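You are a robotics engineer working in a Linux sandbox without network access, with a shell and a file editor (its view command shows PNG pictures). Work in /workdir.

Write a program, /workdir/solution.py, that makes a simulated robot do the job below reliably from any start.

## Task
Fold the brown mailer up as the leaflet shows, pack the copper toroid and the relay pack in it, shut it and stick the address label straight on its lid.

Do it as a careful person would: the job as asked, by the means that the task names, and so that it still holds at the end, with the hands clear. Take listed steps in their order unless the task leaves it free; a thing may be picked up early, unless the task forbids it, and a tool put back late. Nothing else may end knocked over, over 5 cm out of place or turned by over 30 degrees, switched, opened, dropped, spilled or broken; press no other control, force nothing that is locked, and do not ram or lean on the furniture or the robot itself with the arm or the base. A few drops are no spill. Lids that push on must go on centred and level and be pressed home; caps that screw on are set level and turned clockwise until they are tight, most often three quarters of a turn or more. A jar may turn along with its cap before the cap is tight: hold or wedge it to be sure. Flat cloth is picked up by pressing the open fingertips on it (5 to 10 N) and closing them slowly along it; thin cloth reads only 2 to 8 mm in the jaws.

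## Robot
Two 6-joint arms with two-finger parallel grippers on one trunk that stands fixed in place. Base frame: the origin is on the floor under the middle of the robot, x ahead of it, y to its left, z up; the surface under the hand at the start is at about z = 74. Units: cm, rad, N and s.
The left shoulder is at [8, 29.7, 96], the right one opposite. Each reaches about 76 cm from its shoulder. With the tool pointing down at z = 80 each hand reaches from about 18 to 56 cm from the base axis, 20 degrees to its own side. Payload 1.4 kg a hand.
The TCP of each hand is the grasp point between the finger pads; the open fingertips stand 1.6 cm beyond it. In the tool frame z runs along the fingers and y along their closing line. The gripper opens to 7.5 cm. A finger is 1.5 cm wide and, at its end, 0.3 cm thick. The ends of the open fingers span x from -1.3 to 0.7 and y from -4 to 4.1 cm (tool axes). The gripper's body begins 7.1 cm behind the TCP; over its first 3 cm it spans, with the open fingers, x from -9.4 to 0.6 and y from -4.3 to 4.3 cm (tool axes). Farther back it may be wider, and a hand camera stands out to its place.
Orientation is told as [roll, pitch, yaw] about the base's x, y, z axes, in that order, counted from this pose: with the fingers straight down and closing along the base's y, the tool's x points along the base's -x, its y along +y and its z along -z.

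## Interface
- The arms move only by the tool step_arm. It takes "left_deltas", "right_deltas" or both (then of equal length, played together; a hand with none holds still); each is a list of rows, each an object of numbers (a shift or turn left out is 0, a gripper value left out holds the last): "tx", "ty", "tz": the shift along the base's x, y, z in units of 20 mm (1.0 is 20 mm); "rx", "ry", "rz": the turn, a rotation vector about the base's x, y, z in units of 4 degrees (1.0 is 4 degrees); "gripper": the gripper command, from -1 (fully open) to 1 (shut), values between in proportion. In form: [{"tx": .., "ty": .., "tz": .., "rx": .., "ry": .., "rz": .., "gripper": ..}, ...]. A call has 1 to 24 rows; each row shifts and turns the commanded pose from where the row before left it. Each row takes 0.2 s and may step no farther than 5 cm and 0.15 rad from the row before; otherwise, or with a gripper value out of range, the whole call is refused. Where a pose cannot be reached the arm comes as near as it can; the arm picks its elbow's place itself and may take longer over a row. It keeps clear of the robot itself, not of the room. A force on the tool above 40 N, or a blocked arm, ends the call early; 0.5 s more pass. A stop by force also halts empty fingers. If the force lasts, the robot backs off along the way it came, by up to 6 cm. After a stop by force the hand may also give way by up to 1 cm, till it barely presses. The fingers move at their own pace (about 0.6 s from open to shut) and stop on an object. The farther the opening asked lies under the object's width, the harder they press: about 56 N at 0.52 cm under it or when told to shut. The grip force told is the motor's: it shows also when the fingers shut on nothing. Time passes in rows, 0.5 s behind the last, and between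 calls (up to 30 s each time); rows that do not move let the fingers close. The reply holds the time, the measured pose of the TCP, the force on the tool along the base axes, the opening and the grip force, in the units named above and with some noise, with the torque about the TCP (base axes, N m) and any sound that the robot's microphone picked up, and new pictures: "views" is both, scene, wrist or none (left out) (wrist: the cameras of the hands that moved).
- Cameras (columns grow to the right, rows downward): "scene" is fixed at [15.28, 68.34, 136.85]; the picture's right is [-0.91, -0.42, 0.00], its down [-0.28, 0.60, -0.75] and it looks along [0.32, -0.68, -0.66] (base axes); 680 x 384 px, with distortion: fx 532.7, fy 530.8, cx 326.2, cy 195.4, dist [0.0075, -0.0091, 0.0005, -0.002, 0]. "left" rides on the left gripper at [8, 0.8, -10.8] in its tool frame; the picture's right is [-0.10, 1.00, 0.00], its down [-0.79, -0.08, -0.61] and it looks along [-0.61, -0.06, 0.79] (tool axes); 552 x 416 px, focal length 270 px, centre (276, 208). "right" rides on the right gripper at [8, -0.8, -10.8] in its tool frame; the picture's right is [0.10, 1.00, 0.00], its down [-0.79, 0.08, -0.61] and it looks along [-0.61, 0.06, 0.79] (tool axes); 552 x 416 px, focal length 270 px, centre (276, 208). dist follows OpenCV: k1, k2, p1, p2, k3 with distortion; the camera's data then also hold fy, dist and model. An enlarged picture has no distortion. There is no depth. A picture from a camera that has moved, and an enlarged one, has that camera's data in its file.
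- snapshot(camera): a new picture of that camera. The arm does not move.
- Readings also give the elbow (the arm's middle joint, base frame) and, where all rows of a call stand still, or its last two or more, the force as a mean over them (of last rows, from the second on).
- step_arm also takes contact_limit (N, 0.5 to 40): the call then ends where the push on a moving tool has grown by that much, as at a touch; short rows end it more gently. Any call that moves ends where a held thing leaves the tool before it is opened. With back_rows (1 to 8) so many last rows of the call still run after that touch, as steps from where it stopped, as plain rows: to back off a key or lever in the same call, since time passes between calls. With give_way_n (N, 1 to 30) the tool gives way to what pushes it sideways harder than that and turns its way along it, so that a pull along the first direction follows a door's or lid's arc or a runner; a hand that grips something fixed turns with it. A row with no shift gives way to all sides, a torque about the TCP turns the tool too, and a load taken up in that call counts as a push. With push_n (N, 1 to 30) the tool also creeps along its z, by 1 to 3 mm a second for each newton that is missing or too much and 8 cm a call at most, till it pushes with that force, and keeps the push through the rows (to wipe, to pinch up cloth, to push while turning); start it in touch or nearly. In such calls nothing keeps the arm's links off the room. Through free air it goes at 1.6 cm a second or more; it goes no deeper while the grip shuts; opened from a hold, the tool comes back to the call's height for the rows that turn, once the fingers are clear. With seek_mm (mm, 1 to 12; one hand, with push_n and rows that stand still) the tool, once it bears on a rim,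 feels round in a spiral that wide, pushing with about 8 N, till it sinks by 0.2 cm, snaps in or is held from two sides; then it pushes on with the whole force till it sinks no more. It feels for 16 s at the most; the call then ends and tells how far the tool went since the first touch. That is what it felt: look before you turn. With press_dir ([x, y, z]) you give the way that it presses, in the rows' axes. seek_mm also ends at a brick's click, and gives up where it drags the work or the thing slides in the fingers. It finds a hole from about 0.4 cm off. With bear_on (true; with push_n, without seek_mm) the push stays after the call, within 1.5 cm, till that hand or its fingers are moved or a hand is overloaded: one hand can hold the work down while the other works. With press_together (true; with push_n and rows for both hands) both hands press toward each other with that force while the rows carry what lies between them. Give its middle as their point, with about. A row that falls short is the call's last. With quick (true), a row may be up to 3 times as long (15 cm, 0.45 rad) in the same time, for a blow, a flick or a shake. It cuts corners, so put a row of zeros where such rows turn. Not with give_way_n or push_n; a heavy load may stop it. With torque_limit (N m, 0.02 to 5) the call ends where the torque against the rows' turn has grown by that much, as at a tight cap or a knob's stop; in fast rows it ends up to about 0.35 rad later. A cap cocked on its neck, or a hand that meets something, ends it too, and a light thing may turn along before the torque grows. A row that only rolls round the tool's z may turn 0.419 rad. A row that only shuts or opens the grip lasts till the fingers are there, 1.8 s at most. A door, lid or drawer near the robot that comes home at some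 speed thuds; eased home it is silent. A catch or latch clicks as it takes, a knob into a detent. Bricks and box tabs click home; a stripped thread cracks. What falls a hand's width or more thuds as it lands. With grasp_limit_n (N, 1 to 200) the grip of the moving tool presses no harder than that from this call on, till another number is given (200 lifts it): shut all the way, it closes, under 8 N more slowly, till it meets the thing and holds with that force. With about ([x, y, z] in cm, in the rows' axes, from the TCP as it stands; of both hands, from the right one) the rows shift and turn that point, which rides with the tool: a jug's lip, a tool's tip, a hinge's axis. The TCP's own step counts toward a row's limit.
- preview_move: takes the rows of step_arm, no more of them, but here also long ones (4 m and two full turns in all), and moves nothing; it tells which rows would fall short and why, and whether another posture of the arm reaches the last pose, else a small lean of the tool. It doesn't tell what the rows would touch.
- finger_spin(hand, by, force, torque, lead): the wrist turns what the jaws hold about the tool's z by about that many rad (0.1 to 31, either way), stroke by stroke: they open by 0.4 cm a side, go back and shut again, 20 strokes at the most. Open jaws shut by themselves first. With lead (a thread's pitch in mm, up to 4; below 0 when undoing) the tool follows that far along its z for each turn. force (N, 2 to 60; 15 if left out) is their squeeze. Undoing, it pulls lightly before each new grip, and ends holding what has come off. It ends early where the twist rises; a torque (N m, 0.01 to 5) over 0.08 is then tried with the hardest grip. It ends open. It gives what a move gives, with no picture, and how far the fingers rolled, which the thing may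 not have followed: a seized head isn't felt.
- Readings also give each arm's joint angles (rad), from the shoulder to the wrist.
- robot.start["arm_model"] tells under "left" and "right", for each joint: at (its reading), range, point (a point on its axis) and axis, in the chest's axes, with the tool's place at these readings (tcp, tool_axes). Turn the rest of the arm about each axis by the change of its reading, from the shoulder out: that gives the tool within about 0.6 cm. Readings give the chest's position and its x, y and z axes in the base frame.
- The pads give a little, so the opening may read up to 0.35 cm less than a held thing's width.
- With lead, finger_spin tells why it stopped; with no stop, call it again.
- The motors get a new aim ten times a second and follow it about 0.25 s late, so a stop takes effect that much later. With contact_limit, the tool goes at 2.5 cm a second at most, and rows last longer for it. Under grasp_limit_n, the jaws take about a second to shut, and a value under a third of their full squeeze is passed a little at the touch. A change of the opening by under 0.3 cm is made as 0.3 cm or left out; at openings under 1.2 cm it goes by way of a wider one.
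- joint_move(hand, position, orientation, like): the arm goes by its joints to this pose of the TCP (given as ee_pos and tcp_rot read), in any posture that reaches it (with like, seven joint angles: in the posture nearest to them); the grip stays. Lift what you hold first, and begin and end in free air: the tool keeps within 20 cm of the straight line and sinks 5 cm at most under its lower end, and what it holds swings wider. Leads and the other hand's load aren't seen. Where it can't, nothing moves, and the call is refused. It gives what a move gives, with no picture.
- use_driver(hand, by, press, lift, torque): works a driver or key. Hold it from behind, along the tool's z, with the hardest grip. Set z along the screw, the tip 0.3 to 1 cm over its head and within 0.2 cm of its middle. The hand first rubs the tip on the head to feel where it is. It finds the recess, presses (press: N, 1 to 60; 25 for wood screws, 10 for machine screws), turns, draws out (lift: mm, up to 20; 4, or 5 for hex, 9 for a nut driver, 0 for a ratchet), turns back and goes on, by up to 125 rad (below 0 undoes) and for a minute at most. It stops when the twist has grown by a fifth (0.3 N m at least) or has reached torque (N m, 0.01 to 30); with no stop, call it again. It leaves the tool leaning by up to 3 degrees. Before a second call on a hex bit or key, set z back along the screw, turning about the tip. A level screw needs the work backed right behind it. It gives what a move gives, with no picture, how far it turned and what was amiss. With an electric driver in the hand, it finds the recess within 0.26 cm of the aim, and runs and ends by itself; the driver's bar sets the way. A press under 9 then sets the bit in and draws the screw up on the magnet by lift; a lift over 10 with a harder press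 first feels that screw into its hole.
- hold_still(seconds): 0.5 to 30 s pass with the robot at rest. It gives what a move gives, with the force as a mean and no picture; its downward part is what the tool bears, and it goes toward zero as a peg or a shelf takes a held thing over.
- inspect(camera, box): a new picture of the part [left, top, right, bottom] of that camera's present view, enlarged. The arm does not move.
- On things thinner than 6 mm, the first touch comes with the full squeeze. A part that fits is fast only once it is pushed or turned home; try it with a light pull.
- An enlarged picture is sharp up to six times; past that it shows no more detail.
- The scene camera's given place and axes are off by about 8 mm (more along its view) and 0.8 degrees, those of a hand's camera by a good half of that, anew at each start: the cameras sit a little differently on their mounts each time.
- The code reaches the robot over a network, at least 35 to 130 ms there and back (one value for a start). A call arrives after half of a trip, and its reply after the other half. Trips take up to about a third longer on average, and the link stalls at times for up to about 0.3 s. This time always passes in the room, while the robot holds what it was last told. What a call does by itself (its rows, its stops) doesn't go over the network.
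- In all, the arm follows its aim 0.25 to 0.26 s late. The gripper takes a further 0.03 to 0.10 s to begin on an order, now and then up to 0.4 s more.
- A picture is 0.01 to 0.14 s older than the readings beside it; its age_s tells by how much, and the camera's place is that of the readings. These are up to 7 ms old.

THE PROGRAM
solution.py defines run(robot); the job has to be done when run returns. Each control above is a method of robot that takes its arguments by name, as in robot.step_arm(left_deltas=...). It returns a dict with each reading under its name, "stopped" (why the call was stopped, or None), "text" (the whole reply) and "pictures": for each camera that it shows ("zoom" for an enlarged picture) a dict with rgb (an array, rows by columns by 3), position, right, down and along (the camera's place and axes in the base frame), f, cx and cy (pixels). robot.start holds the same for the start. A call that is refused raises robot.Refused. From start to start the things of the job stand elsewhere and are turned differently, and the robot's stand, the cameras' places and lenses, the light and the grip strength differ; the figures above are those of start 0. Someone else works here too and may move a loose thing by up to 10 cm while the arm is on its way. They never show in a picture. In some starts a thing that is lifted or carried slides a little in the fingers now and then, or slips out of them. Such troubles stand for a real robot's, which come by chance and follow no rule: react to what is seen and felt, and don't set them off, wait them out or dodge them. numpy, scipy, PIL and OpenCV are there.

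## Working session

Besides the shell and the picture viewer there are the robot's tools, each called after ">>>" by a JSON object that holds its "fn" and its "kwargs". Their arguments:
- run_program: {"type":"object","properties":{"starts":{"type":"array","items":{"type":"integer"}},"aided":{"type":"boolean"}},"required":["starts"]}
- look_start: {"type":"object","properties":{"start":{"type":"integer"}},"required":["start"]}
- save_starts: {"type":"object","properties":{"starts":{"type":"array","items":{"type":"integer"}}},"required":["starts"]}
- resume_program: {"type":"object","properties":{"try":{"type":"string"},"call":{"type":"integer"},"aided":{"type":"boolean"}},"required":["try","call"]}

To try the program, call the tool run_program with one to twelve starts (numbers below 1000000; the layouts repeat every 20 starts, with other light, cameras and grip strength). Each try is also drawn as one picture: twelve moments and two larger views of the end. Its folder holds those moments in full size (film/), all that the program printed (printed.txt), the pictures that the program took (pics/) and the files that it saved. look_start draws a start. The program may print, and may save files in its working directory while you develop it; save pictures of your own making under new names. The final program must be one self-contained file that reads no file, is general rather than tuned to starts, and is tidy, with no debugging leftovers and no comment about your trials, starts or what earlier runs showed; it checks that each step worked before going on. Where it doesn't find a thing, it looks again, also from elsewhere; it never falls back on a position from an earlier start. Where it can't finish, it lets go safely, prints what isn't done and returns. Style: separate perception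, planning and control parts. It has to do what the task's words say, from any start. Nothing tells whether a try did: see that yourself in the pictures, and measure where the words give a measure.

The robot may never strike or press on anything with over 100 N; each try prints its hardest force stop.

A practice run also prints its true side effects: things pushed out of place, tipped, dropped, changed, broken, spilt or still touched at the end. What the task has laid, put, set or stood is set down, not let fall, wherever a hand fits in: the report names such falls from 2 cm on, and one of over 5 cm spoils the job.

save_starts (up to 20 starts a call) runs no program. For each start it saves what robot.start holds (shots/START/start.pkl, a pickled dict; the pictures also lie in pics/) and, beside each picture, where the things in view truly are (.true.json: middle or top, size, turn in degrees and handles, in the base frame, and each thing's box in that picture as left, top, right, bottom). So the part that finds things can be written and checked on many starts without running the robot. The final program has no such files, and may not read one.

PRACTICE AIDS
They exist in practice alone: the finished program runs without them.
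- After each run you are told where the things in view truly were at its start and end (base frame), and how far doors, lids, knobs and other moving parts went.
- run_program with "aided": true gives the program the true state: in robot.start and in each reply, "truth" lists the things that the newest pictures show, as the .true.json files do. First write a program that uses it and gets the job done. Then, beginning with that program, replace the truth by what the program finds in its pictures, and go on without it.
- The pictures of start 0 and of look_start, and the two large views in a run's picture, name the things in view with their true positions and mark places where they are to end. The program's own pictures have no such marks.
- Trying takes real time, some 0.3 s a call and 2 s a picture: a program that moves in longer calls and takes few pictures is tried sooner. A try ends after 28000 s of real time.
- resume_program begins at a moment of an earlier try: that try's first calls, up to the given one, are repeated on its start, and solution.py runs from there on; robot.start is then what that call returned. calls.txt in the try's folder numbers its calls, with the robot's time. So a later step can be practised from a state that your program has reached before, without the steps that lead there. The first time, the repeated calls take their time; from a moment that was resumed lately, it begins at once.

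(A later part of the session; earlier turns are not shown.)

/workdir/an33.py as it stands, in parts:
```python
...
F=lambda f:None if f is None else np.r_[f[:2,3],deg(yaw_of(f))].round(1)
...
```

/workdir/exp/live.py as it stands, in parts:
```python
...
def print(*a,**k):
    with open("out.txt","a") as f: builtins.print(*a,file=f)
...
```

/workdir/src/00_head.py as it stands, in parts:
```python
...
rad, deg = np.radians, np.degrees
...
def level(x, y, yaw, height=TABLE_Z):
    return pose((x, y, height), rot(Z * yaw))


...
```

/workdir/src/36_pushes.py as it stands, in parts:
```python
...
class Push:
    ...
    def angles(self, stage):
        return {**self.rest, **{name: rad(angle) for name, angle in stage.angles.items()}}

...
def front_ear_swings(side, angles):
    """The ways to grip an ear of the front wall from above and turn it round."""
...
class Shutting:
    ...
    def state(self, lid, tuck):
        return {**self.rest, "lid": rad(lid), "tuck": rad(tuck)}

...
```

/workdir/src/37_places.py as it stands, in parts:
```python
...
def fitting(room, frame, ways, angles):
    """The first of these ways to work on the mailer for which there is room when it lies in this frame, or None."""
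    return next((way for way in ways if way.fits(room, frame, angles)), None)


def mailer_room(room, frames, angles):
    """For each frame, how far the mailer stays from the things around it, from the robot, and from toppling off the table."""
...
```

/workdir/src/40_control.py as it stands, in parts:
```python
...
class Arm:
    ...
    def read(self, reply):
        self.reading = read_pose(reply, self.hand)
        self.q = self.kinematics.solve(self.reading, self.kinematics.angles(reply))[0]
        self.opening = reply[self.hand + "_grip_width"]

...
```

View /workdir/runs/143_start184/film.png

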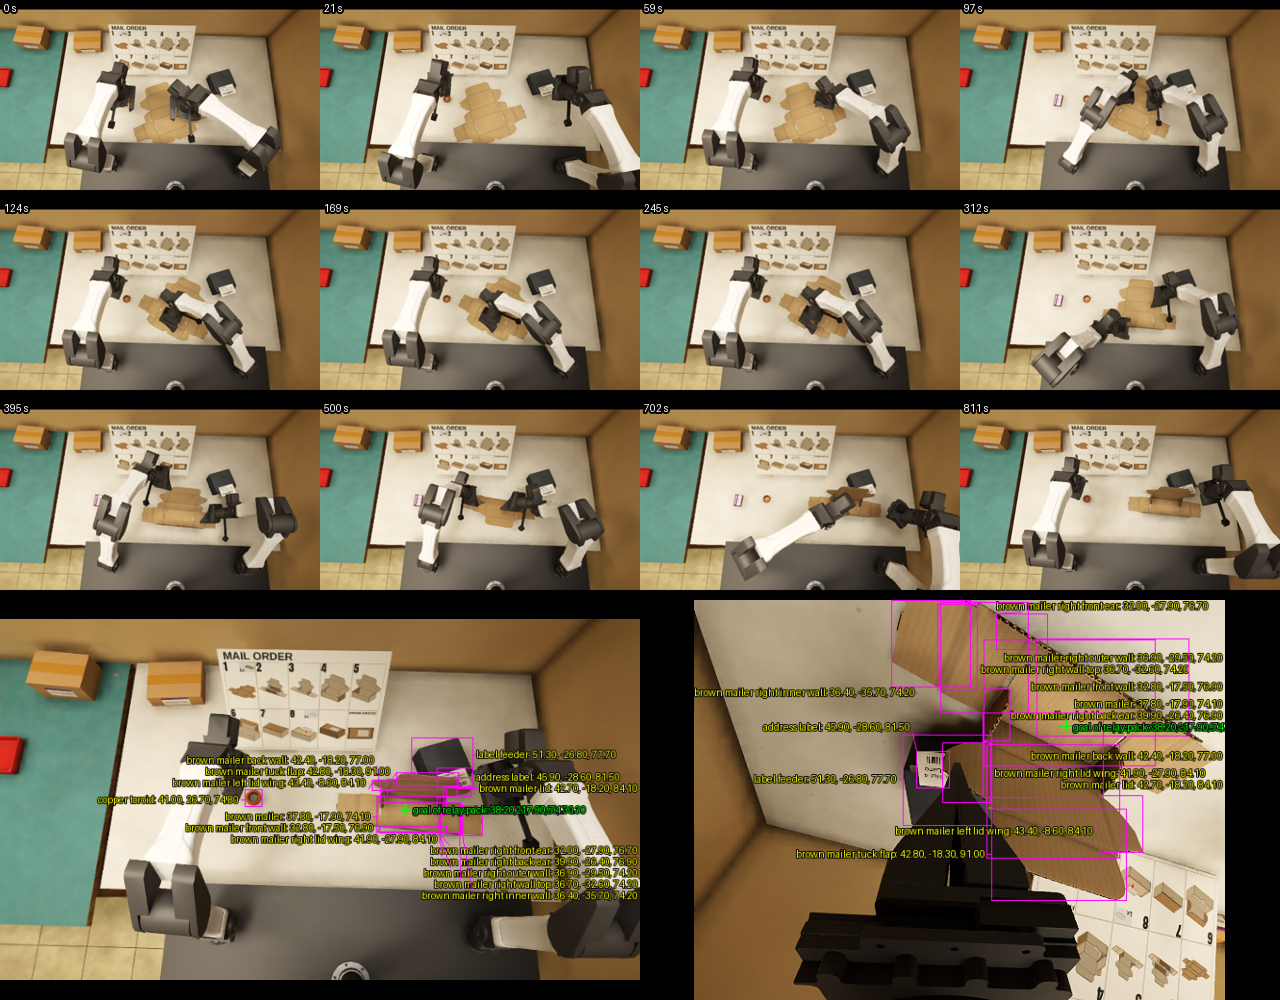

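```bash
cd /workdir && cat src/37_places.py
```

```text
# ---------------------------------------------------------------- planning: where the mailer should lie

BEST_PLACE = level(37.5, 0, rad(-92))


def fitting(room, frame, ways, angles):
    """The first of these ways to work on the mailer for which there is room when it lies in this frame, or None."""
    return next((way for way in ways if way.fits(room, frame, angles)), None)


def mailer_room(room, frames, angles):
    """For each frame, how far the mailer stays from the things around it, from the robot, and from toppling off the table."""
    shape = mailer_points(angles)
    shape = shape[np.unique(np.rint(shape / 2.2), axis=0, return_index=True)[1]]
    shape = np.vstack([shape[::3], Model(np.eye(4), angles).points[::3]])
    gaps = []
    for part in np.array_split(np.asarray(frames), len(frames) // 1000 + 1):
        points = shape @ np.swapaxes(part[:, :3, :3], 1, 2) + part[:, None, :3, 3]
        limits = [thing.distance(points) for thing in room.things.values()] + [points[..., 0] - 10.5]
        limits.append(np.where(shape[:, 2] > 1.2, room.BEAM.distance(points), np.inf))
        gaps.append(np.minimum(np.min(limits, (0, 2)), part[:, 0, 3] + 3.5 * part[:, 0, 1] - room.things["table"].edge - 5))
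    return np.concatenate(gaps)


def awkwardness(frame, wanted):
    shift = np.abs(frame[:2, 3] - wanted[:2, 3])
    return shift @ [1, 0.12] + 0.3 * deg(abs(wrap(yaw_of(frame) - yaw_of(wanted))))


def best_frame(room, wanted, angles, suits, urgent=False):
    """The frame nearest to the wanted one in which the mailer has room and which suits the next job, also if it is
    missed a little; or None. An urgent search goes on to awkward frames."""
    frames = sorted((level(wanted[0, 3] + x, y, yaw_of(wanted) + rad(turn)) for x in np.arange(-9, 7.6, 1.5)
                     for y in wanted[1, 3] + np.arange(-21, 22, 3) for turn in (0, -4, 4, -9, 9, -16, 16, -25, 25, -35, 35)),
                    key=lambda frame: awkwardness(frame, wanted))
    front = 11.5 if angles["front"] < rad(55) else 6
    frames = [frame for frame, spare in zip(frames, mailer_room(room, frames, angles))
              if spare > 0.7 and min(apply(frame, vec(u, -front, 0))[0] for u in (-4, 4)) > room.things["table"].edge]
    fallback = None
    for frame in filter(suits, frames[:200]):
        if all(suits(frame @ level(0, 0.6 * way, rad(2 * way), 0)) for way in (-1, 1)):
            return frame
        fallback = frame if fallback is None else fallback
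    return next(filter(suits, frames[200:1200]), None) if urgent and fallback is None else fallback


def frames_between(start, goal):
    count = max(1, math.ceil(max(np.array(gap(start, goal)) / [1.2, rad(4)])))
    return [blend(start, goal, share) for share in np.linspace(0, 1, count + 1)]


def plan_slide(room, start, goal, angles):
    """Frames, closely spaced, through which the mailer can slide from one to another."""
    direct = frames_between(start, goal)
    spare = mailer_room(room, direct, angles)
    if spare.min() > min(spare[0], spare[-1], 1.5) - 0.25:
        return direct
    axes = np.arange(16, 54, 1.5), np.arange(-26, 27, 2.0), rad(np.arange(0, 360, 10))
    states = np.stack(np.meshgrid(*axes, indexing="ij"), -1)
    index = np.arange(states.size // 3).reshape(states.shape[:3])
    frames = np.array([level(*state) for state in states.reshape(-1, 3)])
    toll = 1 + 12 * np.maximum(0, 2 - mailer_room(room, frames, angles)) ** 2
    toll[np.r_[index[[0, -1]].ravel(), index[:, [0, -1]].ravel()]] = 1e6
    links = [(index.ravel(), np.roll(index, step, (0, 1, 2)).ravel(), np.linalg.norm(np.multiply(step, [1.5, 2, 2.6])))
             for step in itertools.product((-1, 0, 1), repeat=3) if any(step)]
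    first, second, costs = (np.concatenate(parts)
                            for parts in zip(*[(a, b, length * (toll[a] + toll[b])) for a, b, length in links]))
    nearest = lambda frame: np.argmin(np.linalg.norm(frames[:, :2] - frame[:2], axis=(1, 2)) + 1e-5 * toll
                                      + 20 * np.linalg.norm(frames[:, :2, 0] - frame[:2, 0], axis=1))
    before = dijkstra(csr_matrix((costs, (first, second))), indices=nearest(goal), return_predecessors=True)[1]
    nodes = [nearest(start)]
    while before[nodes[-1]] >= 0:
        nodes.append(before[nodes[-1]])
    corners = [start] + list(frames[nodes[1:-1]]) + [goal]
    spare, path, here = mailer_room(room, corners, angles), [start], 0
    while here < len(corners) - 1:
        there = next((k for k in range(len(corners) - 1, here + 1, -1)
                      if mailer_room(room, frames_between(corners[here], corners[k]), angles).min()
                      > min(spare[here:k + 1].min(), 1.5) - 0.25), here + 1)
        path, here = path + frames_between(corners[here], corners[there])[1:], there
    return path


class Slide:
    """Slides the mailer along as much of a path as both hands can, with their shut fingertips pressed on the card:
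    on flat panels, on the shut lid, or else against the two side walls."""

    PRESS, DRAG = 7.0, 0.27  # N; and the share of that which it takes to move the card
    SPOTS = [(side * u, v) for side in (-1, 1) for u, v in
             ((17.8, 0), (11.6, 0), (6.5, -2.5), (6.5, 2.5), (6, -7.4), (6, 7.4), (5.5, 12.4), (5.5, 16.6), (3.5, 21.3))]
    # Degrees by which a wrist leans toward its own side and toward the robot, and by which its camera is turned to that side.
    LEANS = [(*lean, turn) for lean in ((6, 0), (14, 6), (10, -12), (24, 8), (10, 20), (22, 22), (34, 12)) for turn in (45, 0, 90)]
    WALL_LEANS = [(side, back, turn) for side, turn in ((36, 0), (44, 0), (53, 90)) for back in (6, -12, 24, 38)]

    def __init__(self, room, path, angles):
        path, card, self.leans = path[:20], standing_card(path[0], [angles]), self.LEANS
        if angles["lid"] > rad(80):
            spots, normals, card = [(u, 0, HEIGHT + CARD) for u in (-6.3, 6.3)], [Z, Z], None
        elif min(angles[side + " inner"] for side in SIDES) > rad(60):
            spots, normals, self.leans = [(s * HALF_LENGTH, -1.2, 3) for s in (-1, 1)], [-X, X], self.WALL_LEANS
        else:
            spots = [(*spot, CARD) for spot in self.SPOTS if lies_flat(spot, angles)]
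            normals = [Z] * len(spots)
        spots, normals = np.array(spots), np.stack([np.array(normals) @ frame[:3, :3].T for frame in path], 1)
        tracks = np.stack([apply(frame, spots) for frame in path], 1)
        merit = lambda a, b, count: count + 0.08 * min(np.linalg.norm(spots[a.spot] - spots[b.spot]), 24) - 0.06 * (a.lean + b.lean)
        pairs = [(a, b) for a, b in itertools.product(*[self.ways(room, hand, tracks, normals[:, 0], card) for hand in HANDS])
                 if np.linalg.norm(spots[a.spot] - spots[b.spot]) > 10]
        best, bound = (-np.inf, None, 0), lambda pair: merit(*pair, min(way.count for way in pair))
        for a, b in sorted(pairs, key=bound, reverse=True)[:150]:
            if bound((a, b)) <= best[0]:
                break
            count = min(a.count, b.count)
            count = np.sum(np.minimum.accumulate(clearance(a.centres[:count], b.centres[:count], a.radii)) > ARM_GAP + 1.5)
            if count > 1 and merit(a, b, count) > best[0]:
                best = (merit(a, b, count), (a, b), count)
        if best[1] is None:
            raise Trouble("no room to slide the mailer")
        self.path = path[:best[2]]
        self.tools = {hand: way.tools[:best[2]] for hand, way in zip(HANDS, best[1])}
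        self.normals = {hand: normals[way.spot, :best[2]] for hand, way in zip(HANDS, best[1])}

    def force(self, hand, index, way):
        """A hand's force at a moment of the path, when it is to go a way."""
        normal = self.normals[hand][index]
        return self.PRESS * (self.DRAG * normal[2] * way / max(np.linalg.norm(way), 0.5) - normal)

    def ways(self, room, hand, tracks, normals, card):
        """For each spot's track, the poses of a hand that follow it farthest."""
        shifts = lambda points: np.pad(points[..., None], [(0, 0)] * (points.ndim - 1) + [(0, 1), (3, 0)])
        tools = np.array([Press(leaning_axes(-SIDES[hand] * Y, -X, *lean), np.zeros(3)).tool for lean in self.leans])
        tools = tools[None, :, None] + shifts(tracks[:, None])
        postures = room.postures(hand, tools)
        spare = np.minimum(room.leeway(hand, postures), room.body_leeway(hand, postures) - 1.5 - room.caution)
        spare = np.minimum(spare, tracks[:, None, :, 0] - room.things["table"].edge - 1)
        approaches = room.postures(hand, tools[:, :, 0] + shifts(3 * normals[:, None]))
        spare[..., 0] = np.minimum(spare[..., 0], room.leeway(hand, approaches, card))
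        if self.leans is self.WALL_LEANS:
            lid = card[card[:, 2] > TABLE_Z + HEIGHT]
            spare[..., 0] = np.minimum(spare[..., 0], room.leeway(hand, room.postures(hand, tools[:, :, 0]), lid) + 0.6)
        spare[..., 1:][np.abs(np.diff(postures.q, axis=2)).max(-1) > 1] = 0
        counts = np.sum(np.minimum.accumulate(spare, 2) > 1.2, 2)
        slants = np.array([math.hypot(*lean[:2]) for lean in self.leans])
        return [types.SimpleNamespace(spot=spot, count=counts[spot, k], lean=slants[k], tools=tools[spot, k],
                                      centres=postures.centres[spot, k], radii=postures.radii)
                for spot in range(len(tracks)) for k in np.argsort(0.06 * slants - counts[spot], kind="stable")[:8]
                if counts[spot, k] > 1]


class Carry:
    """Slides the mailer along as much of a path as a hand can that grips its front wall."""

    def __init__(self, room, path, angles):
        card, self.path = standing_card(path[0], [angles], ("front",)), []
        upright = lambda hand: [FrontGrip(hand, angles, 2.4, 17), FrontGrip(hand, angles, 3.4, 3, 3.2, 3.6)]
        for grip, hand in [(grip, hand) for hand in HANDS for grip in front_grips(hand, angles) + upright(hand)]:
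            taking = [Step(grip.approach, grip.width), Step(grip.first, grip.width), Step(grip.first, 0, grip.force)]
            if not room.allows(hand, [step.within(path[0]) for step in taking], card):
                continue
            postures = room.postures(hand, np.array(path)[:, None] @ np.array([grip.approach, grip.tool]), grip.width)
            count = np.sum(np.minimum.accumulate(room.leeway(hand, postures).min(1)) > 0.8 + room.caution)
            if count > len(self.path):
                self.hand, self.grip, self.path = hand, grip, path[:count]


def vantage(room, hand, target, bearings, elevations, distances, card):
    """The first pose with room for the hand from which its camera sees a point clear of the fingers; failing that, the roomiest."""
    lens = vec(8, 0, -10.8)
    tools = [placed(aimed(side * math.cos(rad(up + 16)) + Z * math.sin(rad(up + 16)), side),
                    target + distance * (side * math.cos(rad(up)) + Z * math.sin(rad(up))), lens)
             for side in map(heading, bearings) for distance in distances for up in elevations]
    spare = room.leeway(hand, room.postures(hand, tools, OPEN), card)
    return tools[np.argmax(np.minimum(spare, 1.5))]


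def vantages(room, box, angles):
    """Poses from which both hands see the whole mailer."""
    points = apply(box, mailer_points(angles))
    middle = (points.min(0) + points.max(0)) / 2 * [1, 1, 0] + Z * (TABLE_Z + 4)
    for turn in (0, 15, 30):
        bearings = rad(vec(125, 110, 140, 95, 75) - turn)
        tools = {hand: vantage(room, hand, middle, -side * bearings, (42, 36, 48), (38, 34), points)
                 for hand, side in SIDES.items()}
        left, right = (room.postures(hand, tools[hand]) for hand in HANDS)
        if clearance(left.centres, right.centres, left.radii) > ARM_GAP + 2:
            return tools
    return {hand: rest_pose(hand, 100) for hand in HANDS}


def survey_poses(shift):
    """Poses of both hands that between them show the whole table."""
    for x, y, z, turn, lean in ((25, 27, 101, -20, 0), (25, 27, 101, 22, 0), (38, 24, 99, -5, 28)):
        yield {hand: pose((x + shift, -side * (y - shift), z - shift / 2),
                          rot(Z * rad(-side * turn)) @ rot(-Y * rad(lean)) @ TOOL_DOWN) for hand, side in SIDES.items()}


def calibration_poses(room, hand, middle):
    """Varied poses from which a hand sees the flat blank."""
    side = SIDES[hand]
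    tools = [pose(middle + [x, side * y, z],
                  rot(Z * rad(side * turn)) @ rot(Y * rad(pitch)) @ rot(X * rad(side * roll)) @ TOOL_DOWN)
             for x, y, z, turn, pitch, roll in ((5, -10, 14, 0, 0, 0), (3, -4, 10, 50, -25, 0), (0, 0, 10, -20, -25, 20),
                                                (0, -4, 9, 30, 0, -25), (3, -9, 8, 80, -10, 0), (3, 0, 8, 0, -20, 0))]
    return [tool for tool, spare in zip(tools, room.leeway(hand, room.postures(hand, tools, OPEN))) if spare > 1]
```

```bash
cd /workdir && cat src/60_job.py; cat an33.py
```

```text
# ---------------------------------------------------------------- the job


class Job:
    """Decides from the state of things what is to be done next."""

    MOST_TRIES = 6

    def __init__(self, robot):
        self.rig = Rig(robot)
        self.belief, self.room = self.rig.belief, self.rig.room
        self.watcher = Watcher(self.rig)
        self.bench = Bench(self.rig, self.watcher)
        self.handling = Handling(self.bench)
        self.tries, self.done, self.parked, self.layout = collections.Counter(), set(), set(), None
        self.moving = []  # the hinges that the present task may move
        self.misses, self.front_was = 0, -90.0  # tries that have not raised the front wall, and its angle before the last
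        self.unchecked = False  # whether an item has been handled since the last look into the mailer
        self.laying = None  # the plan for laying the label, once it has been taken

    def angle(self, name):
        return deg(self.belief.angles[name])

    @property
    def handy(self):
        """Whether the front wall can be gripped."""
        return self.angle("front") > 55 and self.angle("lid") < 66

    def short(self, name, wanted, enough):
        """Whether a panel needs more folding; after some tries a smaller angle will do."""
        return self.angle(name) < (wanted if self.tries[name] < 3 else enough)

    def next_task(self):
        """The next task's name, what does it, and the hinges that it may move; None when all is done."""
        open_sides = [side for side in ("right", "left") if side + " outer" not in self.watcher.locked]
        if "calibration" not in self.done:
            return "calibration", self.calibrate, []
        if "clearing" not in self.done:
            return "clearing", self.clear_the_way, []
        if len(open_sides) == 2 and self.angle("back") < 9 and self.angle("front") < (70 if self.tries["folding over"] < 3 else 55):
            return "front", self.fold_front, ["front"]
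        if len(open_sides) == 2 and ("back" not in self.done or self.angle("back") < 50):
            return "back", self.fold_back, ["back", "lid"]
        for side, end in [(side, "back") for side in open_sides] + [(side, "front") for side in open_sides[::-1]]:
            name = f"{side} {end} ear"
            if self.short(name, 82, 77):
                return name, functools.partial(self.fold_ear, side, end), [end, name]
        if open_sides and self.angle("back") < (81 if self.tries["uprighting"] < 2 else 0):
            return "uprighting", self.upright_back, ["back"]
        if open_sides:
            return "rolling", functools.partial(self.roll, open_sides), ["back"]
        if self.unchecked:
            return "contents", self.check_contents, []
        for item in ITEMS:
            if item.name not in self.done:
                return item.name, functools.partial(self.pack, item), []
        if self.angle("lid") < 22:
            for side in ("right", "left"):
                if self.short(side + " wing", 82, 79):
                    return side + " wing", functools.partial(self.fold_wing, side), ["lid", side + " wing"]
            if self.short("tuck", 50, 42):
                return "tuck", self.fold_tuck, ["lid", "tuck", *WINGS]
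        if self.angle("lid") < 66:
            return "lid", self.shut, ["lid", "tuck"]
        if self.short("lid", 86, 78):
            return "lid", self.press_lid, ["lid"]
        if "label" not in self.done:
            return "label", self.stick_label, ["lid"]
        if "smoothing" not in self.done:
            return "smoothing", self.smooth_label, ["lid"]
        return None

    def work(self):
        """Carries out one task after the other, and looks after each what it has achieved."""
        while (task := self.next_task()) is not None:
            name, action, self.moving = task
            self.tries[name] += 1
            if self.tries[name] > self.MOST_TRIES + {"front": 20, "back": 4, "clearing": 6}.get(name, 0):
                raise Trouble(f"{name}: it did not work out in several tries")
            try:
                action()
                self.bench.release(*HANDS)
                self.room.caution = 0.0
            except Trouble as trouble:
                print(f"{name}: {trouble}")
                self.bench.back_off()
            self.review(self.moving)

    def review(self, hinges):
        """Measures the mailer anew; tries again if that fails."""
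        for _ in range(2):
            try:
                return self.watcher.observe(hinges)
            except Trouble as trouble:
                print(f"looking: {trouble}")
                self.bench.back_off()
        return self.watcher.observe(hinges)

    def prepare(self, planner):
        """A planner's plan for the mailer where it lies; first moves it if there is none, or if it lies awkwardly."""
        goal, before, home, reached = None, None, self.layout.home, []
        near = lambda a, b: gap(a, b)[0] < 0.9 and gap(a, b)[1] < rad(3)
        suits = lambda frame: not any(near(frame, other) for other in reached) and planner(frame) is not None
        for moves in range(10):
            box = self.belief.box
            plan, cost = planner(box), awkwardness(box, home)
            if plan is not None and (cost < 4 or moves > 4 or not self.handy):
                return plan
            if goal is not None and (near(box, goal) or near(box, before)):
                reached.append(goal)
            if goal is None or not suits(goal):
                goal = best_frame(self.room, home, self.belief.angles, suits, urgent=plan is None)
            if plan is not None and (goal is None or cost < awkwardness(goal, home) + 4):
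                return planner(box)
            if goal is None:
                break
            before = box
            self.move(goal)
        raise Trouble("there is no room for the hands")

    def stroke(self, ways):
        """The first of some ways to work on a panel that there is room for, once the mailer lies well."""
        return self.prepare(lambda frame: fitting(self.room, frame, ways(self.belief.angles), self.belief.angles))

    def move(self, goal):
        angles = self.belief.angles
        path = plan_slide(self.room, self.belief.box, goal, angles)
        carry = Carry(self.room, path, angles) if self.handy else None
        if carry is not None and len(carry.path) > 1:
            self.bench.carry(carry)
        else:
            self.bench.slide(Slide(self.room, path, angles))
        self.review(["front"] if self.angle("front") > 5 else [])

    def calibrate(self):
        self.watcher.calibrate()
        self.done.add("calibration")

    def clear_the_way(self):
        """Chooses where the mailer is to be folded, and moves an item that is in the way or hard to reach from there."""
        for item in set(ITEMS) - set(self.watcher.places):
            self.watcher.search_item(item)
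        self.layout = self.layout or Layout(self.room, self.belief.box)
        for item, place in self.watcher.places.items():
            if item.name not in self.parked and not self.layout.suits(self.room, item, place) and self.park(item):
                return
        self.done.add("clearing")

    def park(self, item):
        """Moves an item to a better spot; tells whether there was a way."""
        card = standing_card(self.belief.box, [self.belief.angles])
        place = self.watcher.places[item]
        parking = functools.partial(plan_parking, self.room, item, layout=self.layout, card=card)
        dragging = functools.partial(plan_drag, self.room, item, card=card)
        if parking(place) is not None:
            self.handling.transfer(item, parking, False)
            self.parked.add(item.name)
        elif dragging(place) is not None:
            self.handling.drag(item, dragging)
        else:
            return False
        return True

    def fold_front(self):
        self.misses += self.angle("front") < self.front_was + 4
        self.front_was = self.angle("front")
        hands = HANDS if (self.belief.box[1, 3] > -2) == (self.misses // 3 % 2 == 0) else HANDS[::-1]
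        fold, *pinch = self.stroke(functools.partial(front_wall_raisings, hands)).chosen
        if pinch:
            return self.bench.pinch(*pinch, self.misses)
        self.tries["folding over"] += 1
        self.bench.fold_over(fold)

    def fold_back(self):
        if self.belief.angles["back"] < TIPPING:
            self.bench.tilt_base(self.stroke(base_tilts))
        elif self.angle("back") < 58:
            self.bench.push(self.stroke(functools.partial(back_wall_pushes, end=132)))
        else:
            self.bench.push(self.stroke(wall_creases), 20)
            self.done.add("back")

    def fold_ear(self, side, end):
        if end == "back":
            self.bench.push(self.stroke(functools.partial(back_ear_pushes, side)), 2)
        else:
            self.bench.swing(self.stroke(functools.partial(front_ear_swings, side)), 2)

    def upright_back(self):
        self.bench.push(self.stroke(back_wall_uprightings), 10)

    def roll(self, sides):
        plan = self.stroke(functools.partial(rolls, sides))
        self.moving += family(plan.hand + " outer")
        self.bench.roll(plan)

    def pack(self, item):
        planner = lambda place, box: plan_packing(self.room, item, place, box, self.belief.angles)
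        if item not in self.watcher.places:
            self.watcher.search_item(item)
        place = self.watcher.places[item]
        if planner(place, self.belief.box) is None and not self.layout.can_pack(self.room, item, place) and self.park(item):
            return
        self.prepare(lambda box: planner(self.watcher.places[item], box))
        self.unchecked = True
        self.handling.transfer(item, lambda place: planner(place, self.belief.box), True)
        self.watcher.forget_item(item)

    def check_contents(self):
        inside = self.watcher.contents()
        for item in inside:
            self.watcher.forget_item(item)
        self.done = self.done - {item.name for item in ITEMS} | {item.name for item in inside}
        self.unchecked, self.tries["contents"] = False, 0

    def fold_wing(self, side):
        self.bench.swing(self.stroke(functools.partial(wing_swings, side)), 25)

    def fold_tuck(self):
        self.bench.swing(self.stroke(tuck_swings), 25)

    def shut(self):
        plan, hinges = self.stroke(shuttings), self.moving
        self.moving = hinges + ["back", *WINGS]
        self.bench.shut(plan)
        self.moving = hinges

    def press_lid(self):
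        self.bench.press_lid(*self.prepare(lambda box: lid_press(self.room, box, (0, -2), 13)))

    def take_label(self):
        """Peels the label in a way that lets it be laid; returns the plan for that."""
        self.watcher.find_label_again()
        failures, laying = self.tries["label"] - 1, lambda peel, box: fitting(self.room, box, layings(peel), self.belief.angles)
        takers = list(itertools.islice((peel for peel in peels(failures > 0) if peel.can_take(self.room, self.watcher.label)), 4))
        takers = takers[failures // 2:] + takers[:failures // 2]
        peel = self.prepare(lambda box: next((peel for peel in takers if laying(peel, box)), None))
        self.handling.peel(peel)
        return laying(peel, self.belief.box)

    def stick_label(self):
        self.laying = self.laying or self.take_label()
        if not self.handling.hover(self.laying):
            if self.watcher.label_on_feeder():
                self.laying = None
                self.room.loads.clear()
                raise Trouble("the fingers did not get the label")
            self.handling.hover(self.laying)
        self.done.add("label")
        self.handling.lay(self.laying)

    def smooth_label(self):
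        label = self.watcher.label_on_lid()
        if label is None:
            self.done.remove("label")
            raise Trouble("the label is not on the lid")
        self.handling.smooth(label)
        self.done.add("smoothing")


def run(robot):
    job = Job(robot)
    try:
        job.watcher.find_mounts()
        job.watcher.survey()
        job.work()
        print("The mailer is folded, packed, shut and labelled.")
    except Trouble as trouble:
        print(f"Not done: {trouble}")
        job.bench.back_off()
    with contextlib.suppress(Trouble):
        job.rig.travel(**{hand: rest_pose(hand) for hand in HANDS})
exec(open('an25.py').read())
import os
np.set_printoptions(precision=2,suppress=True,linewidth=200)
F=lambda f:None if f is None else np.r_[f[:2,3],deg(yaw_of(f))].round(1)
def state(tr,n):
    st=pickle.load(open('runs/%s/cp%03d.pkl'%(tr,n),'rb')); B=Belief(); B.mean,B.cov=st['mean'],st['cov']
    R=Room({h:Kinematics(st['start'],h) for h in HANDS},B); tb=Table.__new__(Table); tb.__dict__.update(st['table']); tb.__dict__.setdefault('side',min(-58,st['label'][1,3]-24)); R.things['table']=tb; R.things['feeder']=feeder_block(st['label'])
    if 'leaflet' not in tb.__dict__:
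        cache='runs/%s/leaf.npy'%tr
        if not os.path.exists(cache):
            P=pics_of(glob.glob('runs/%s/k*_survey.pkl'%tr)[0])[0]; np.save(cache,leaflet_cells([p for p in P if p.source!='scene'][-6:]))
        tb.leaflet=np.load(cache); tb.clear(tb.bare)
    places={i:st['places'][i.name] for i in ITEMS if i.name in st['places']}
    for i,f in places.items(): R.things[i.name]=i.block(f)
    return st,R,B,places
if 0:
  for tr,n in (('119_start25',51),('119_start34',50),('119_start37',42)):
    st,R,B,places=state(tr,n)
    for h in HANDS:
        a=st['arms'][h]; print(tr,h,'mount',a['mount'][:3,3]-a['nominal_mount'][:3,3],B.mean[B.part[h]][:22])
```

```bash
cd /workdir && cat > an108.py <<'E'
exec(open('an33.py').read())
import time
st,R,B,places=state('143_start184',312)
print({k:round(deg(v)) for k,v in B.angles.items()})
print('box',F(B.box),'label',F(st['label']),'edge',R.things['table'].edge, 'home',st.get('layout'))
print(st.keys())
ways=front_ear_swings('left',B.angles)
print(len(ways))
frames=[level(x,y,rad(t)) for x in (34,36,37.5,39,41) for y in (-18,-12,-6,0,6) for t in (-92,)]
sp=mailer_room(R,frames,B.angles)
for f,s in zip(frames,sp):
    t=time.time(); print(F(f),round(s,1),fitting(R,f,ways,B.angles) is not None, round(time.time()-t,2))
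E
python3 an108.py; grep -n "def front_ear_swings" -A32 src/35_strokes.py src/36_pushes.py | cut -c1-170
```

```text
{'front': 82, 'back': 88, 'lid': 0, 'tuck': 3, 'left outer': 4, 'left top': -2, 'left inner': -1, 'left back ear': 98, 'left front ear': -3, 'left wing': 0, 'right outer': 7, 'right top': -3, 'right inner': -1, 'right back ear': 97, 'right front ear': 2, 'right wing': 2}
box [ 37.9 -17.3 -93.6] label [ 46.5 -28.  -68. ] edge 18.0 home {'rolled': {'front': np.float64(1.53588974175501), 'back': np.float64(1.53588974175501), 'lid': 0.0, 'tuck': 0.0, 'left outer': np.float64(1.5707963267948966), 'left top': np.float64(1.5707963267948966), 'left inner': np.float64(1.5707963267948966), 'left back ear': np.float64(1.53588974175501), 'left front ear': np.float64(1.53588974175501), 'left wing': 0.0, 'right outer': np.float64(1.5707963267948966), 'right top': np.float64(1.5707963267948966), 'right inner': np.float64(1.5707963267948966), 'right back ear': np.float64(1.53588974175501), 'right front ear': np.float64(1.53588974175501), 'right wing': 0.0}, 'home': array([[-0.03,  1.  ,  0.  , 37.5 ],
       [-1.  , -0.03,  0.  , -3.  ],
       [ 0.  ,  0.  ,  1.  , 74.  ],
       [ 0.  ,  0.  ,  0.  ,  1.  ]]), 'worked': array([[ 32.64, -11.67,  74.08],
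       [ 35.04, -11.75,  74.08],
       [ 37.44, -11.83,  74.08],
       ...,
       [ 37.98, -17.4 ,  74.08],
       [ 39.9 , -18.85,  74.08],
       [ 38.14, -18.52,  74.08]], shape=(1492, 3)), 'covered': array([[ 32.64, -11.67,  74.08],
       [ 35.04, -11.75,  74.08],
       [ 37.44, -11.83,  74.08],
       ...,
       [ 37.98, -17.4 ,  74.08],
       [ 39.9 , -18.85,  74.08],
       [ 38.14, -18.52,  74.08]], shape=(14920, 3)), 'verdicts': {}}
dict_keys(['n', 'start', 'mean', 'cov', 'reply', 'arms', 'table', 'places', 'label', 'locked', 'job', 'layout'])
src/36_pushes.py:215:def front_ear_swings(side, angles):
src/36_pushes.py-216-    """The ways to grip an ear of the front wall from above and turn it round."""
src/36_pushes.py-217-    name, s = side + " front ear", SIDES[side]
src/36_pushes.py-218-    for end, slant, start in ((160, 0, 20), (156, 8, 24), (160, 0, 32)):
src/36_pushes.py-219-        axes = aimed(-Y - s * X * math.tan(rad(slant)), -s * X)
src/36_pushes.py-220-        stage = lambda ear, width=0: Stage({name: ear}, (11.5 * s, -7.1), axes, 0, 0, width)
src/36_pushes.py-221-        start = max(start, deg(angles[name]))
src/36_pushes.py-222-        yield Swing(side, name, angles, [stage(start, 5), stage(start), stage(90), stage(end)], [stage(94), stage(94, 2.5)],
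src/36_pushes.py-223-                    pressing(OTHER[side], [(-u * s, v) for u, v in ((5, 0), (12, 0), (13.5, -2.5))]), touched=["front"])
src/36_pushes.py-224-
src/36_pushes.py-225-
src/36_pushes.py-226-def roll_pushes(side, angles):
src/36_pushes.py-227-    """The ways to raise a side wall and curl its strip over the ears, ending with a finger on either side of it."""
src/36_pushes.py-228-    s = SIDES[side]
src/36_pushes.py-229-    names = [side + part for part in (" outer", " top", " inner")]
src/36_pushes.py-230-    for back in (31, 36, 25):
src/36_pushes.py-231-        def stage(wall, top, inner, reach, lean, force, width=0.0):
src/36_pushes.py-232-            return Stage(dict(zip(names, (wall, top, inner))), (s * (15.11 + reach), np.interp(wall, [15, 70], [-2.5, 0])),
src/36_pushes.py-233-                         leaning(s * lean, np.interp(wall, [20, 90], [5, back]), -Y), force, 0, width)
src/36_pushes.py-234-        stages = [stage(5, 4, 3, 4.4, 52, 0), stage(15, 12, 6, 4.2, 48, 0.7), stage(40, 22, 10, 3.6, 32, 0.7),
src/36_pushes.py-235-                  stage(65, 22, 10, 3.6, 15, 0.7), stage(88, 24, 10, 3.6, 5, 0.8), stage(92, 48, 12, 3.6, 0, 1.6, 3.0),
src/36_pushes.py-236-                  stage(91, 76, 12, 3.8, 0, 1.6, 5.8), stage(90, 96, 20, 4.0, 0, 1.6, 5.2),
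src/36_pushes.py-237-                  stage(90, 96, 48, 4.2, 0, 1.6, 3.8), stage(90, 90, 70, 4.2, 0, 1.6, 2.4)]
src/36_pushes.py-238-        yield Push(side, names[2], {**angles, "front": rad(89)}, stages, stages[-1:], among(front_grips(OTHER[side], angles)), s,
src/36_pushes.py-239-                   names[:2] + [side + " front ear", side + " back ear"])
src/36_pushes.py-240-
src/36_pushes.py-241-
src/36_pushes.py-242-def rolls(sides, angles):
src/36_pushes.py-243-    return (push for side in sides for push in roll_pushes(side, angles))
src/36_pushes.py-244-
src/36_pushes.py-245-
src/36_pushes.py-246-def across(side, slant):
src/36_pushes.py-247-    """Tool axes for gripping a panel by its faces, with the wrist toward the blank's back and so far to one side."""Traceback (most recent call last):
  File "/workdir/an108.py", line 8, in <module>
    print(len(ways))
          ~~~^^^^^^
TypeError: object of type 'generator' has no len()
```

```bash
cd /workdir && cat > an108.py <<'E'
exec(open('an33.py').read())
import time
st,R,B,places=state('143_start184',312)
frames=[level(x,y,rad(t)) for x in (34,36,37.5,39,41) for y in (-18,-12,-6,0,6) for t in (-92,)]
sp=mailer_room(R,frames,B.angles)
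for f,s in zip(frames,sp):
    t=time.time(); print(F(f),round(s,1),fitting(R,f,front_ear_swings('left',B.angles),B.angles) is not None, round(time.time()-t,2))
E
python3 an108.py; sed -n 1,214p src/36_pushes.py
```

```text
[ 34. -18. -92.] 5.4 False 0.01
[ 34. -12. -92.] 5.6 False 0.02
[ 34.  -6. -92.] 6.3 False 0.05
[ 34.   0. -92.] 4.3 False 0.05
[ 34.   6. -92.] 0.1 False 0.05
[ 36. -18. -92.] 3.4 False 0.01
[ 36. -12. -92.] 3.6 False 0.04
[ 36.  -6. -92.] 4.4 False 0.05
[ 36.   0. -92.] 4.2 False 0.05
[ 36.   6. -92.] -0.5 False 0.05
[ 37.5 -18.  -92. ] 2.0 False 0.01
[ 37.5 -12.  -92. ] 2.1 False 0.05
[ 37.5  -6.  -92. ] 2.9 False 0.05
[ 37.5   0.  -92. ] 3.9 False 0.05
[ 37.5   6.  -92. ] -0.5 False 0.05
[ 39. -18. -92.] 0.6 False 0.01
[ 39. -12. -92.] 0.7 False 0.05
[ 39.  -6. -92.] 1.5 False 0.05
[ 39.   0. -92.] 2.7 False 0.05
[ 39.   6. -92.] -0.5 False 0.05
[ 41. -18. -92.] -1.1 False 0.01
[ 41. -12. -92.] -0.4 False 0.05
[ 41.  -6. -92.] -0.3 False 0.05
[ 41.   0. -92.] 1.7 False 0.05
[ 41.   6. -92.] -0.5 False 0.08
def _finger_surface():
    """Points over the finger on the tool's +y side, with the jaws shut."""
    points = []
    for back in np.r_[np.arange(0, 3, 0.25), np.arange(3, 7.3, 0.5)]:
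        low, high, thickness = finger_section(back)
        points += [(x, y, TIP - back) for x in np.linspace(low, high, 3 + int(2 * (high - low))) for y in (0, thickness)]
    return np.array(points)


FINGER_SURFACE = _finger_surface()


def leaning(side, back, camera):
    """Tool axes with the wrist so many degrees toward the mailer's right and toward its front."""
    return aimed(Z + X * math.tan(rad(side)) - Y * math.tan(rad(back)), camera)


class Stage:
    """A moment of a push: hinge angles (degrees), the fingertip's spot on the panel, the tool's axes, the force,
    how far the finger stays off the panel, and the opening."""

    def __init__(self, angles, spot, axes, force=0.0, off=0.0, width=0.0):
        self.angles, self.spot, self.axes, self.force, self.off, self.width = angles, vec(*spot), axes, force, off, width

    def toward(self, other, share):
        mix = lambda a, b: a + (b - a) * share
        return Stage({name: mix(angle, other.angles[name]) for name, angle in self.angles.items()},
                     mix(self.spot, other.spot), blend(pose(rotation=self.axes), pose(rotation=other.axes), share)[:3, :3],
                     mix(self.force, other.force), mix(self.off, other.off), mix(self.width, other.width))


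class Push:
    """Turns panels by pushing on the outside of one of them with a finger, while the other hand holds the mailer."""

    GAIN, CORRECTIONS = 1.2, 2  # N for each cm that the finger trails, and how often that is made up at a stage

    def __init__(self, hand, panel, angles, stages, returns, holds, finger=0, touched=(), reach_in=4.5):
        """`returns` are the stages on the way back; `finger` picks one of the open fingers by its side of the tool;
        `touched` are further panels that the fingers may touch; `holds` gives the other hand's choices for a frame."""
        self.hand, self.panel, self.rest, self.stages, self.returns = hand, panel, angles, stages, returns
        self.holds, self.finger, self.touched, self.hold, self.reach_in = holds, finger, [panel, *touched], None, reach_in

    def tip(self, stage):
        return vec(0, self.finger * stage.width / 2, TIP)

    def angles(self, stage):
        return {**self.rest, **{name: rad(angle) for name, angle in stage.angles.items()}}

    def normal(self, stage):
        return panel_poses(self.angles(stage))[self.panel][:3, 2]

    def step(self, stage, more=np.zeros(3)):
        """The step at which the finger lies against the panel, by its tip or by its face."""
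        panel = panel_poses(self.angles(stage))[self.panel]
        tool = placed(stage.axes, apply(panel, vec(*stage.spot, 0)), self.tip(stage))
        sides = [self.finger] if stage.width else (-1, 1)
        surface = np.vstack([(FINGER_SURFACE + Y * stage.width / 2) * [1, side, 1] for side in sides])
        local = apply(inv(panel) @ tool, surface)
        through = np.where(inside_polygon(PANELS[self.panel][3], local), local[:, 2], -np.inf)
        first = np.argmax(through)
        return Step(pose(-panel[:3, 2] * (through[first] + stage.off)) @ tool, stage.width,
                    panel[:3, :3] @ self.force(stage) + more, surface[first])

    def force(self, stage):
        """The finger's force, in the axes of the flat blank."""
        return stage.force * Z

    def between(self, a, b, stride=0.9):
        """The stages after a up to b, one for each row."""
        stages = (a, a.toward(b, 0.5), b)
        tools = [self.step(stage).target for stage in stages]
        tips = [apply(tool, self.tip(stage)) for tool, stage in zip(tools, stages)]
        count = math.ceil(max(np.linalg.norm(np.diff(tips, axis=0), axis=1).sum() / stride, gap(tools[0], tools[2])[1] / 0.07, 1))
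        return [a.toward(b, (i + 1) / count) for i in range(count)]

    def drawn_back(self, stage, share=1.0):
        return self.step(stage).target @ pose(-Z * self.reach_in * share)

    def fits(self, room, frame, _):
        """Whether both hands have room with the mailer in this frame; chooses the holding hand's pose."""
        stages = self.stages[:1] + [a.toward(b, share) for a, b in zip(self.stages, self.stages[1:]) for share in (0.5, 1)]
        stroke = [self.step(stage) for stage in stages]
        ends = [Step(self.drawn_back(stage), stage.width) for stage in (self.stages[0], self.returns[-1])]
        if not room.allows(self.hand, [step.within(frame) for step in stroke + ends], None):
            return False
        states = [self.angles(stage) for stage in stages]
        others = [name for name in PANEL_NAMES if name not in self.touched]
        for state, step in zip(states, stroke):
            postures = room.postures(self.hand, frame @ step.target, step.width)
            if (card_gap(postures, standing_card(frame, [state], self.touched), slice(None)) < 0.2
                    or card_gap(postures, standing_card(frame, [state], others), slice(FINGER_BALLS, None)) < 0.3):
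                return False
        if self.holds is None:
            return True
        self.hold = choose_hold(room, OTHER[self.hand], frame, self.holds(frame), stroke + ends,
                                states + [self.angles(self.returns[-1])])
        return self.hold is not None


class Swing(Push):
    """Turns a panel that is gripped by its faces; the stages give the tool's axes in the flat blank."""

    def step(self, stage, more=np.zeros(3)):
        panel = panel_poses(self.angles(stage))[self.panel]
        return Step(panel @ placed(stage.axes, vec(*stage.spot, CARD / 2), (0, 0, TIP)), stage.width, more)

    def nearest_stage(self, tool):
        course = (stage for a, b in zip(self.stages[1:], self.stages[2:]) for stage in self.between(a, b))
        return min(course, key=lambda stage: gap(self.step(stage).target, tool)[0])


def pressing(hand, points):
    return lambda frame: presses(hand, points, frame)


def among(holds):
    return lambda _: holds


def card_gap(postures, card, balls):
    """Least distance from some of a hand's balls to these points of card."""
    return (cKDTree(card).query(postures.centres[balls])[0] - postures.radii[balls]).min() if len(card) else np.inf


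def back_wall_pushes(angles, end, hands=HANDS, hold=None):
    """The ways to lift the back wall over by the side edge of the tuck; a hold may be given that the other hand keeps."""
    start = deg(angles["back"])
    for lean, back, turn in ((48, 20, 0), (48, 35, 0), (48, 28, 25), (48, 35, 25), (48, 42, 0), (40, 28, 0)):
        for hand in hands:
            s = SIDES[hand]
            stage = lambda wall, force, off=0.0: Stage(
                {"back": wall, "lid": 9 * force, "tuck": 2 * force}, (5.6 * s, 21),
                leaning(s * lean, np.interp(wall, [20, 80], [back, 0]), heading(rad(s * turn - 90))), force, off)
            stages = [stage(start, 0, np.interp(start, [12, 19], [0.3, 1.5]))]
            stages += [stage(wall, 0.9) for wall in np.linspace(start + 12, end, max(2, math.ceil((end - start) / 30)))]
            anchors = [(-u * s, v) for u, v in ((12, -2.5), (13.5, -2.5), (16.5, -2.5), (13.5, 1), (16.5, 2))]
            yield Push(hand, "tuck", {**angles, "tilt": 0.0}, stages, [stage(0.56 * end, 0, 0.8)],
                       among([hold]) if hold else pressing(OTHER[hand], anchors))


class BaseTilt:
    """Starts the crease of the flat back wall: one hand presses that wall down, the other tilts the base up by the front wall
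    and then goes under the tuck. On the way down it draws the tuck out from under whatever stands behind it."""

    SET = 20  # degrees that the crease keeps

    def __init__(self, grip, tilt, end):
        self.hand, self.grip, self.tilt, self.end = grip.hand, grip, tilt, end
        self.lowering = grip.lifting([24, 24, 24, 21, 18, 15, 12, 9, 6, 3, 0],
                                     [0.8, 1.6, 2.4, 2.4, 2.2, 1.8, 1.3, 0.8, 0.4, 0.1, 0])
        self.hold = self.push = None

    def fits(self, room, frame, angles):
        holder, tilts = OTHER[self.hand], np.linspace(0, self.tilt, 4)
        stroke = [Step(self.grip.approach, self.grip.width)] + self.grip.lifting(tilts)
        held = [Step(self.grip.first, self.grip.width), Step(self.grip.tool, self.grip.width),
                Step(self.grip.tool, force=self.grip.force)]
        if not room.allows(self.hand, [step.within(frame) for step in stroke + held + self.lowering[2::2]], None):
            return False
        states = [{**angles, "front": rad(89), "tilt": tilt, "back": tilt} for tilt in rad(tilts)]
        spots = [(u * SIDES[holder], 6.3) for u in (6.5, 10.5)]
        self.hold = choose_hold(room, holder, frame, presses(holder, spots, frame), stroke, states)
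        if self.hold is None:
            return False
        self.push = fitting(room, frame, back_wall_pushes({**angles, "back": rad(self.SET)}, self.end, [self.hand]), angles)
        return self.push is not None

    def push_at(self, room, frame, angles):
        """The push for the back wall as it really stands."""
        return fitting(room, frame, back_wall_pushes(angles, self.end, [self.hand], self.push.hold), angles) or self.push


def base_tilts(angles):
    grips = [FrontGrip(hand, angles, *grip) for grip in ((4.4, 38), (3.4, 48, 3.3), (2.6, 57, 3.7)) for hand in HANDS]
    return [BaseTilt(grip, tilt, end) for end in (132, 100) for tilt in (56, 50) for grip in grips]


def front_wall_raisings(hands, angles):
    """The ways to fold the front wall over, and before that to raise it if it is too flat to get behind."""
    return [Together(front_folds()) if angles["front"] > rad(15) else Together(front_folds(), pinches(hands))]


def back_wall_uprightings(angles):
    """The ways to hold the back wall against its ears' stop, so that it stays nearly upright."""
    for push in back_wall_pushes(angles, 97):
        push.returns[0].angles["back"] = 84
        yield push


def wall_creases(angles):
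    """The ways to press the raised back wall as far over as it goes, so that it will stay upright."""
    for lean, back, u in ((52, -14, 0), (58, -14, 0), (52, -20, 2)):
        for hand, s in SIDES.items():
            axes = lambda wall: leaning(s * lean, np.interp(wall, [75, 105, 145], [back, 0, 8]), -Y)
            stage = lambda wall, force, off=0.0: Stage({"back": wall, "lid": 3 * force}, (u * s, 13.2), axes(wall), force, off)
            stages = [stage(deg(angles["back"]), 0, 1.5), stage(105, 0.6), stage(130, 1.2), stage(143, 3.5)]
            yield Push(hand, "lid", angles, stages, [stage(110, 0), stage(84, 0, 1)],
                       pressing(OTHER[hand], [(-u * s, -2.5) for u in (12, 13.5, 16.5)]), touched=["tuck"])


def back_ear_pushes(side, angles, end=152):
    """The ways to sweep an ear of the back wall round until it nearly lies on that wall."""
    name, s = side + " back ear", SIDES[side]
    start = deg(angles[name])
    for lean, back, turn in ((55, 46, 100), (53, 40, 90)):
        axes = leaning(s * lean, back, s * heading(rad(-s * turn)))
        stage = lambda ear, force, off=0.0: Stage({name: ear, "back": np.interp(ear, [60, 150], [91, 72])},
                                                  (11.6 * s, HALF_WIDTH + np.interp(ear, [0, 156], [2.4, 1.9])), axes, force, off)
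        stages = [stage(start, 0, 1.6)] + [stage(ear, np.interp(ear, [30, 90], [2.2, 1.5]))
                                           for ear in np.linspace(start + 25, end, math.ceil((end - start) / 32))]
        yield Push(side, name, {**angles, "front": rad(89)}, stages, [stage(120, 0), stage(88, 0, 0.7)],
                   among(front_grips(OTHER[side], angles)))
```

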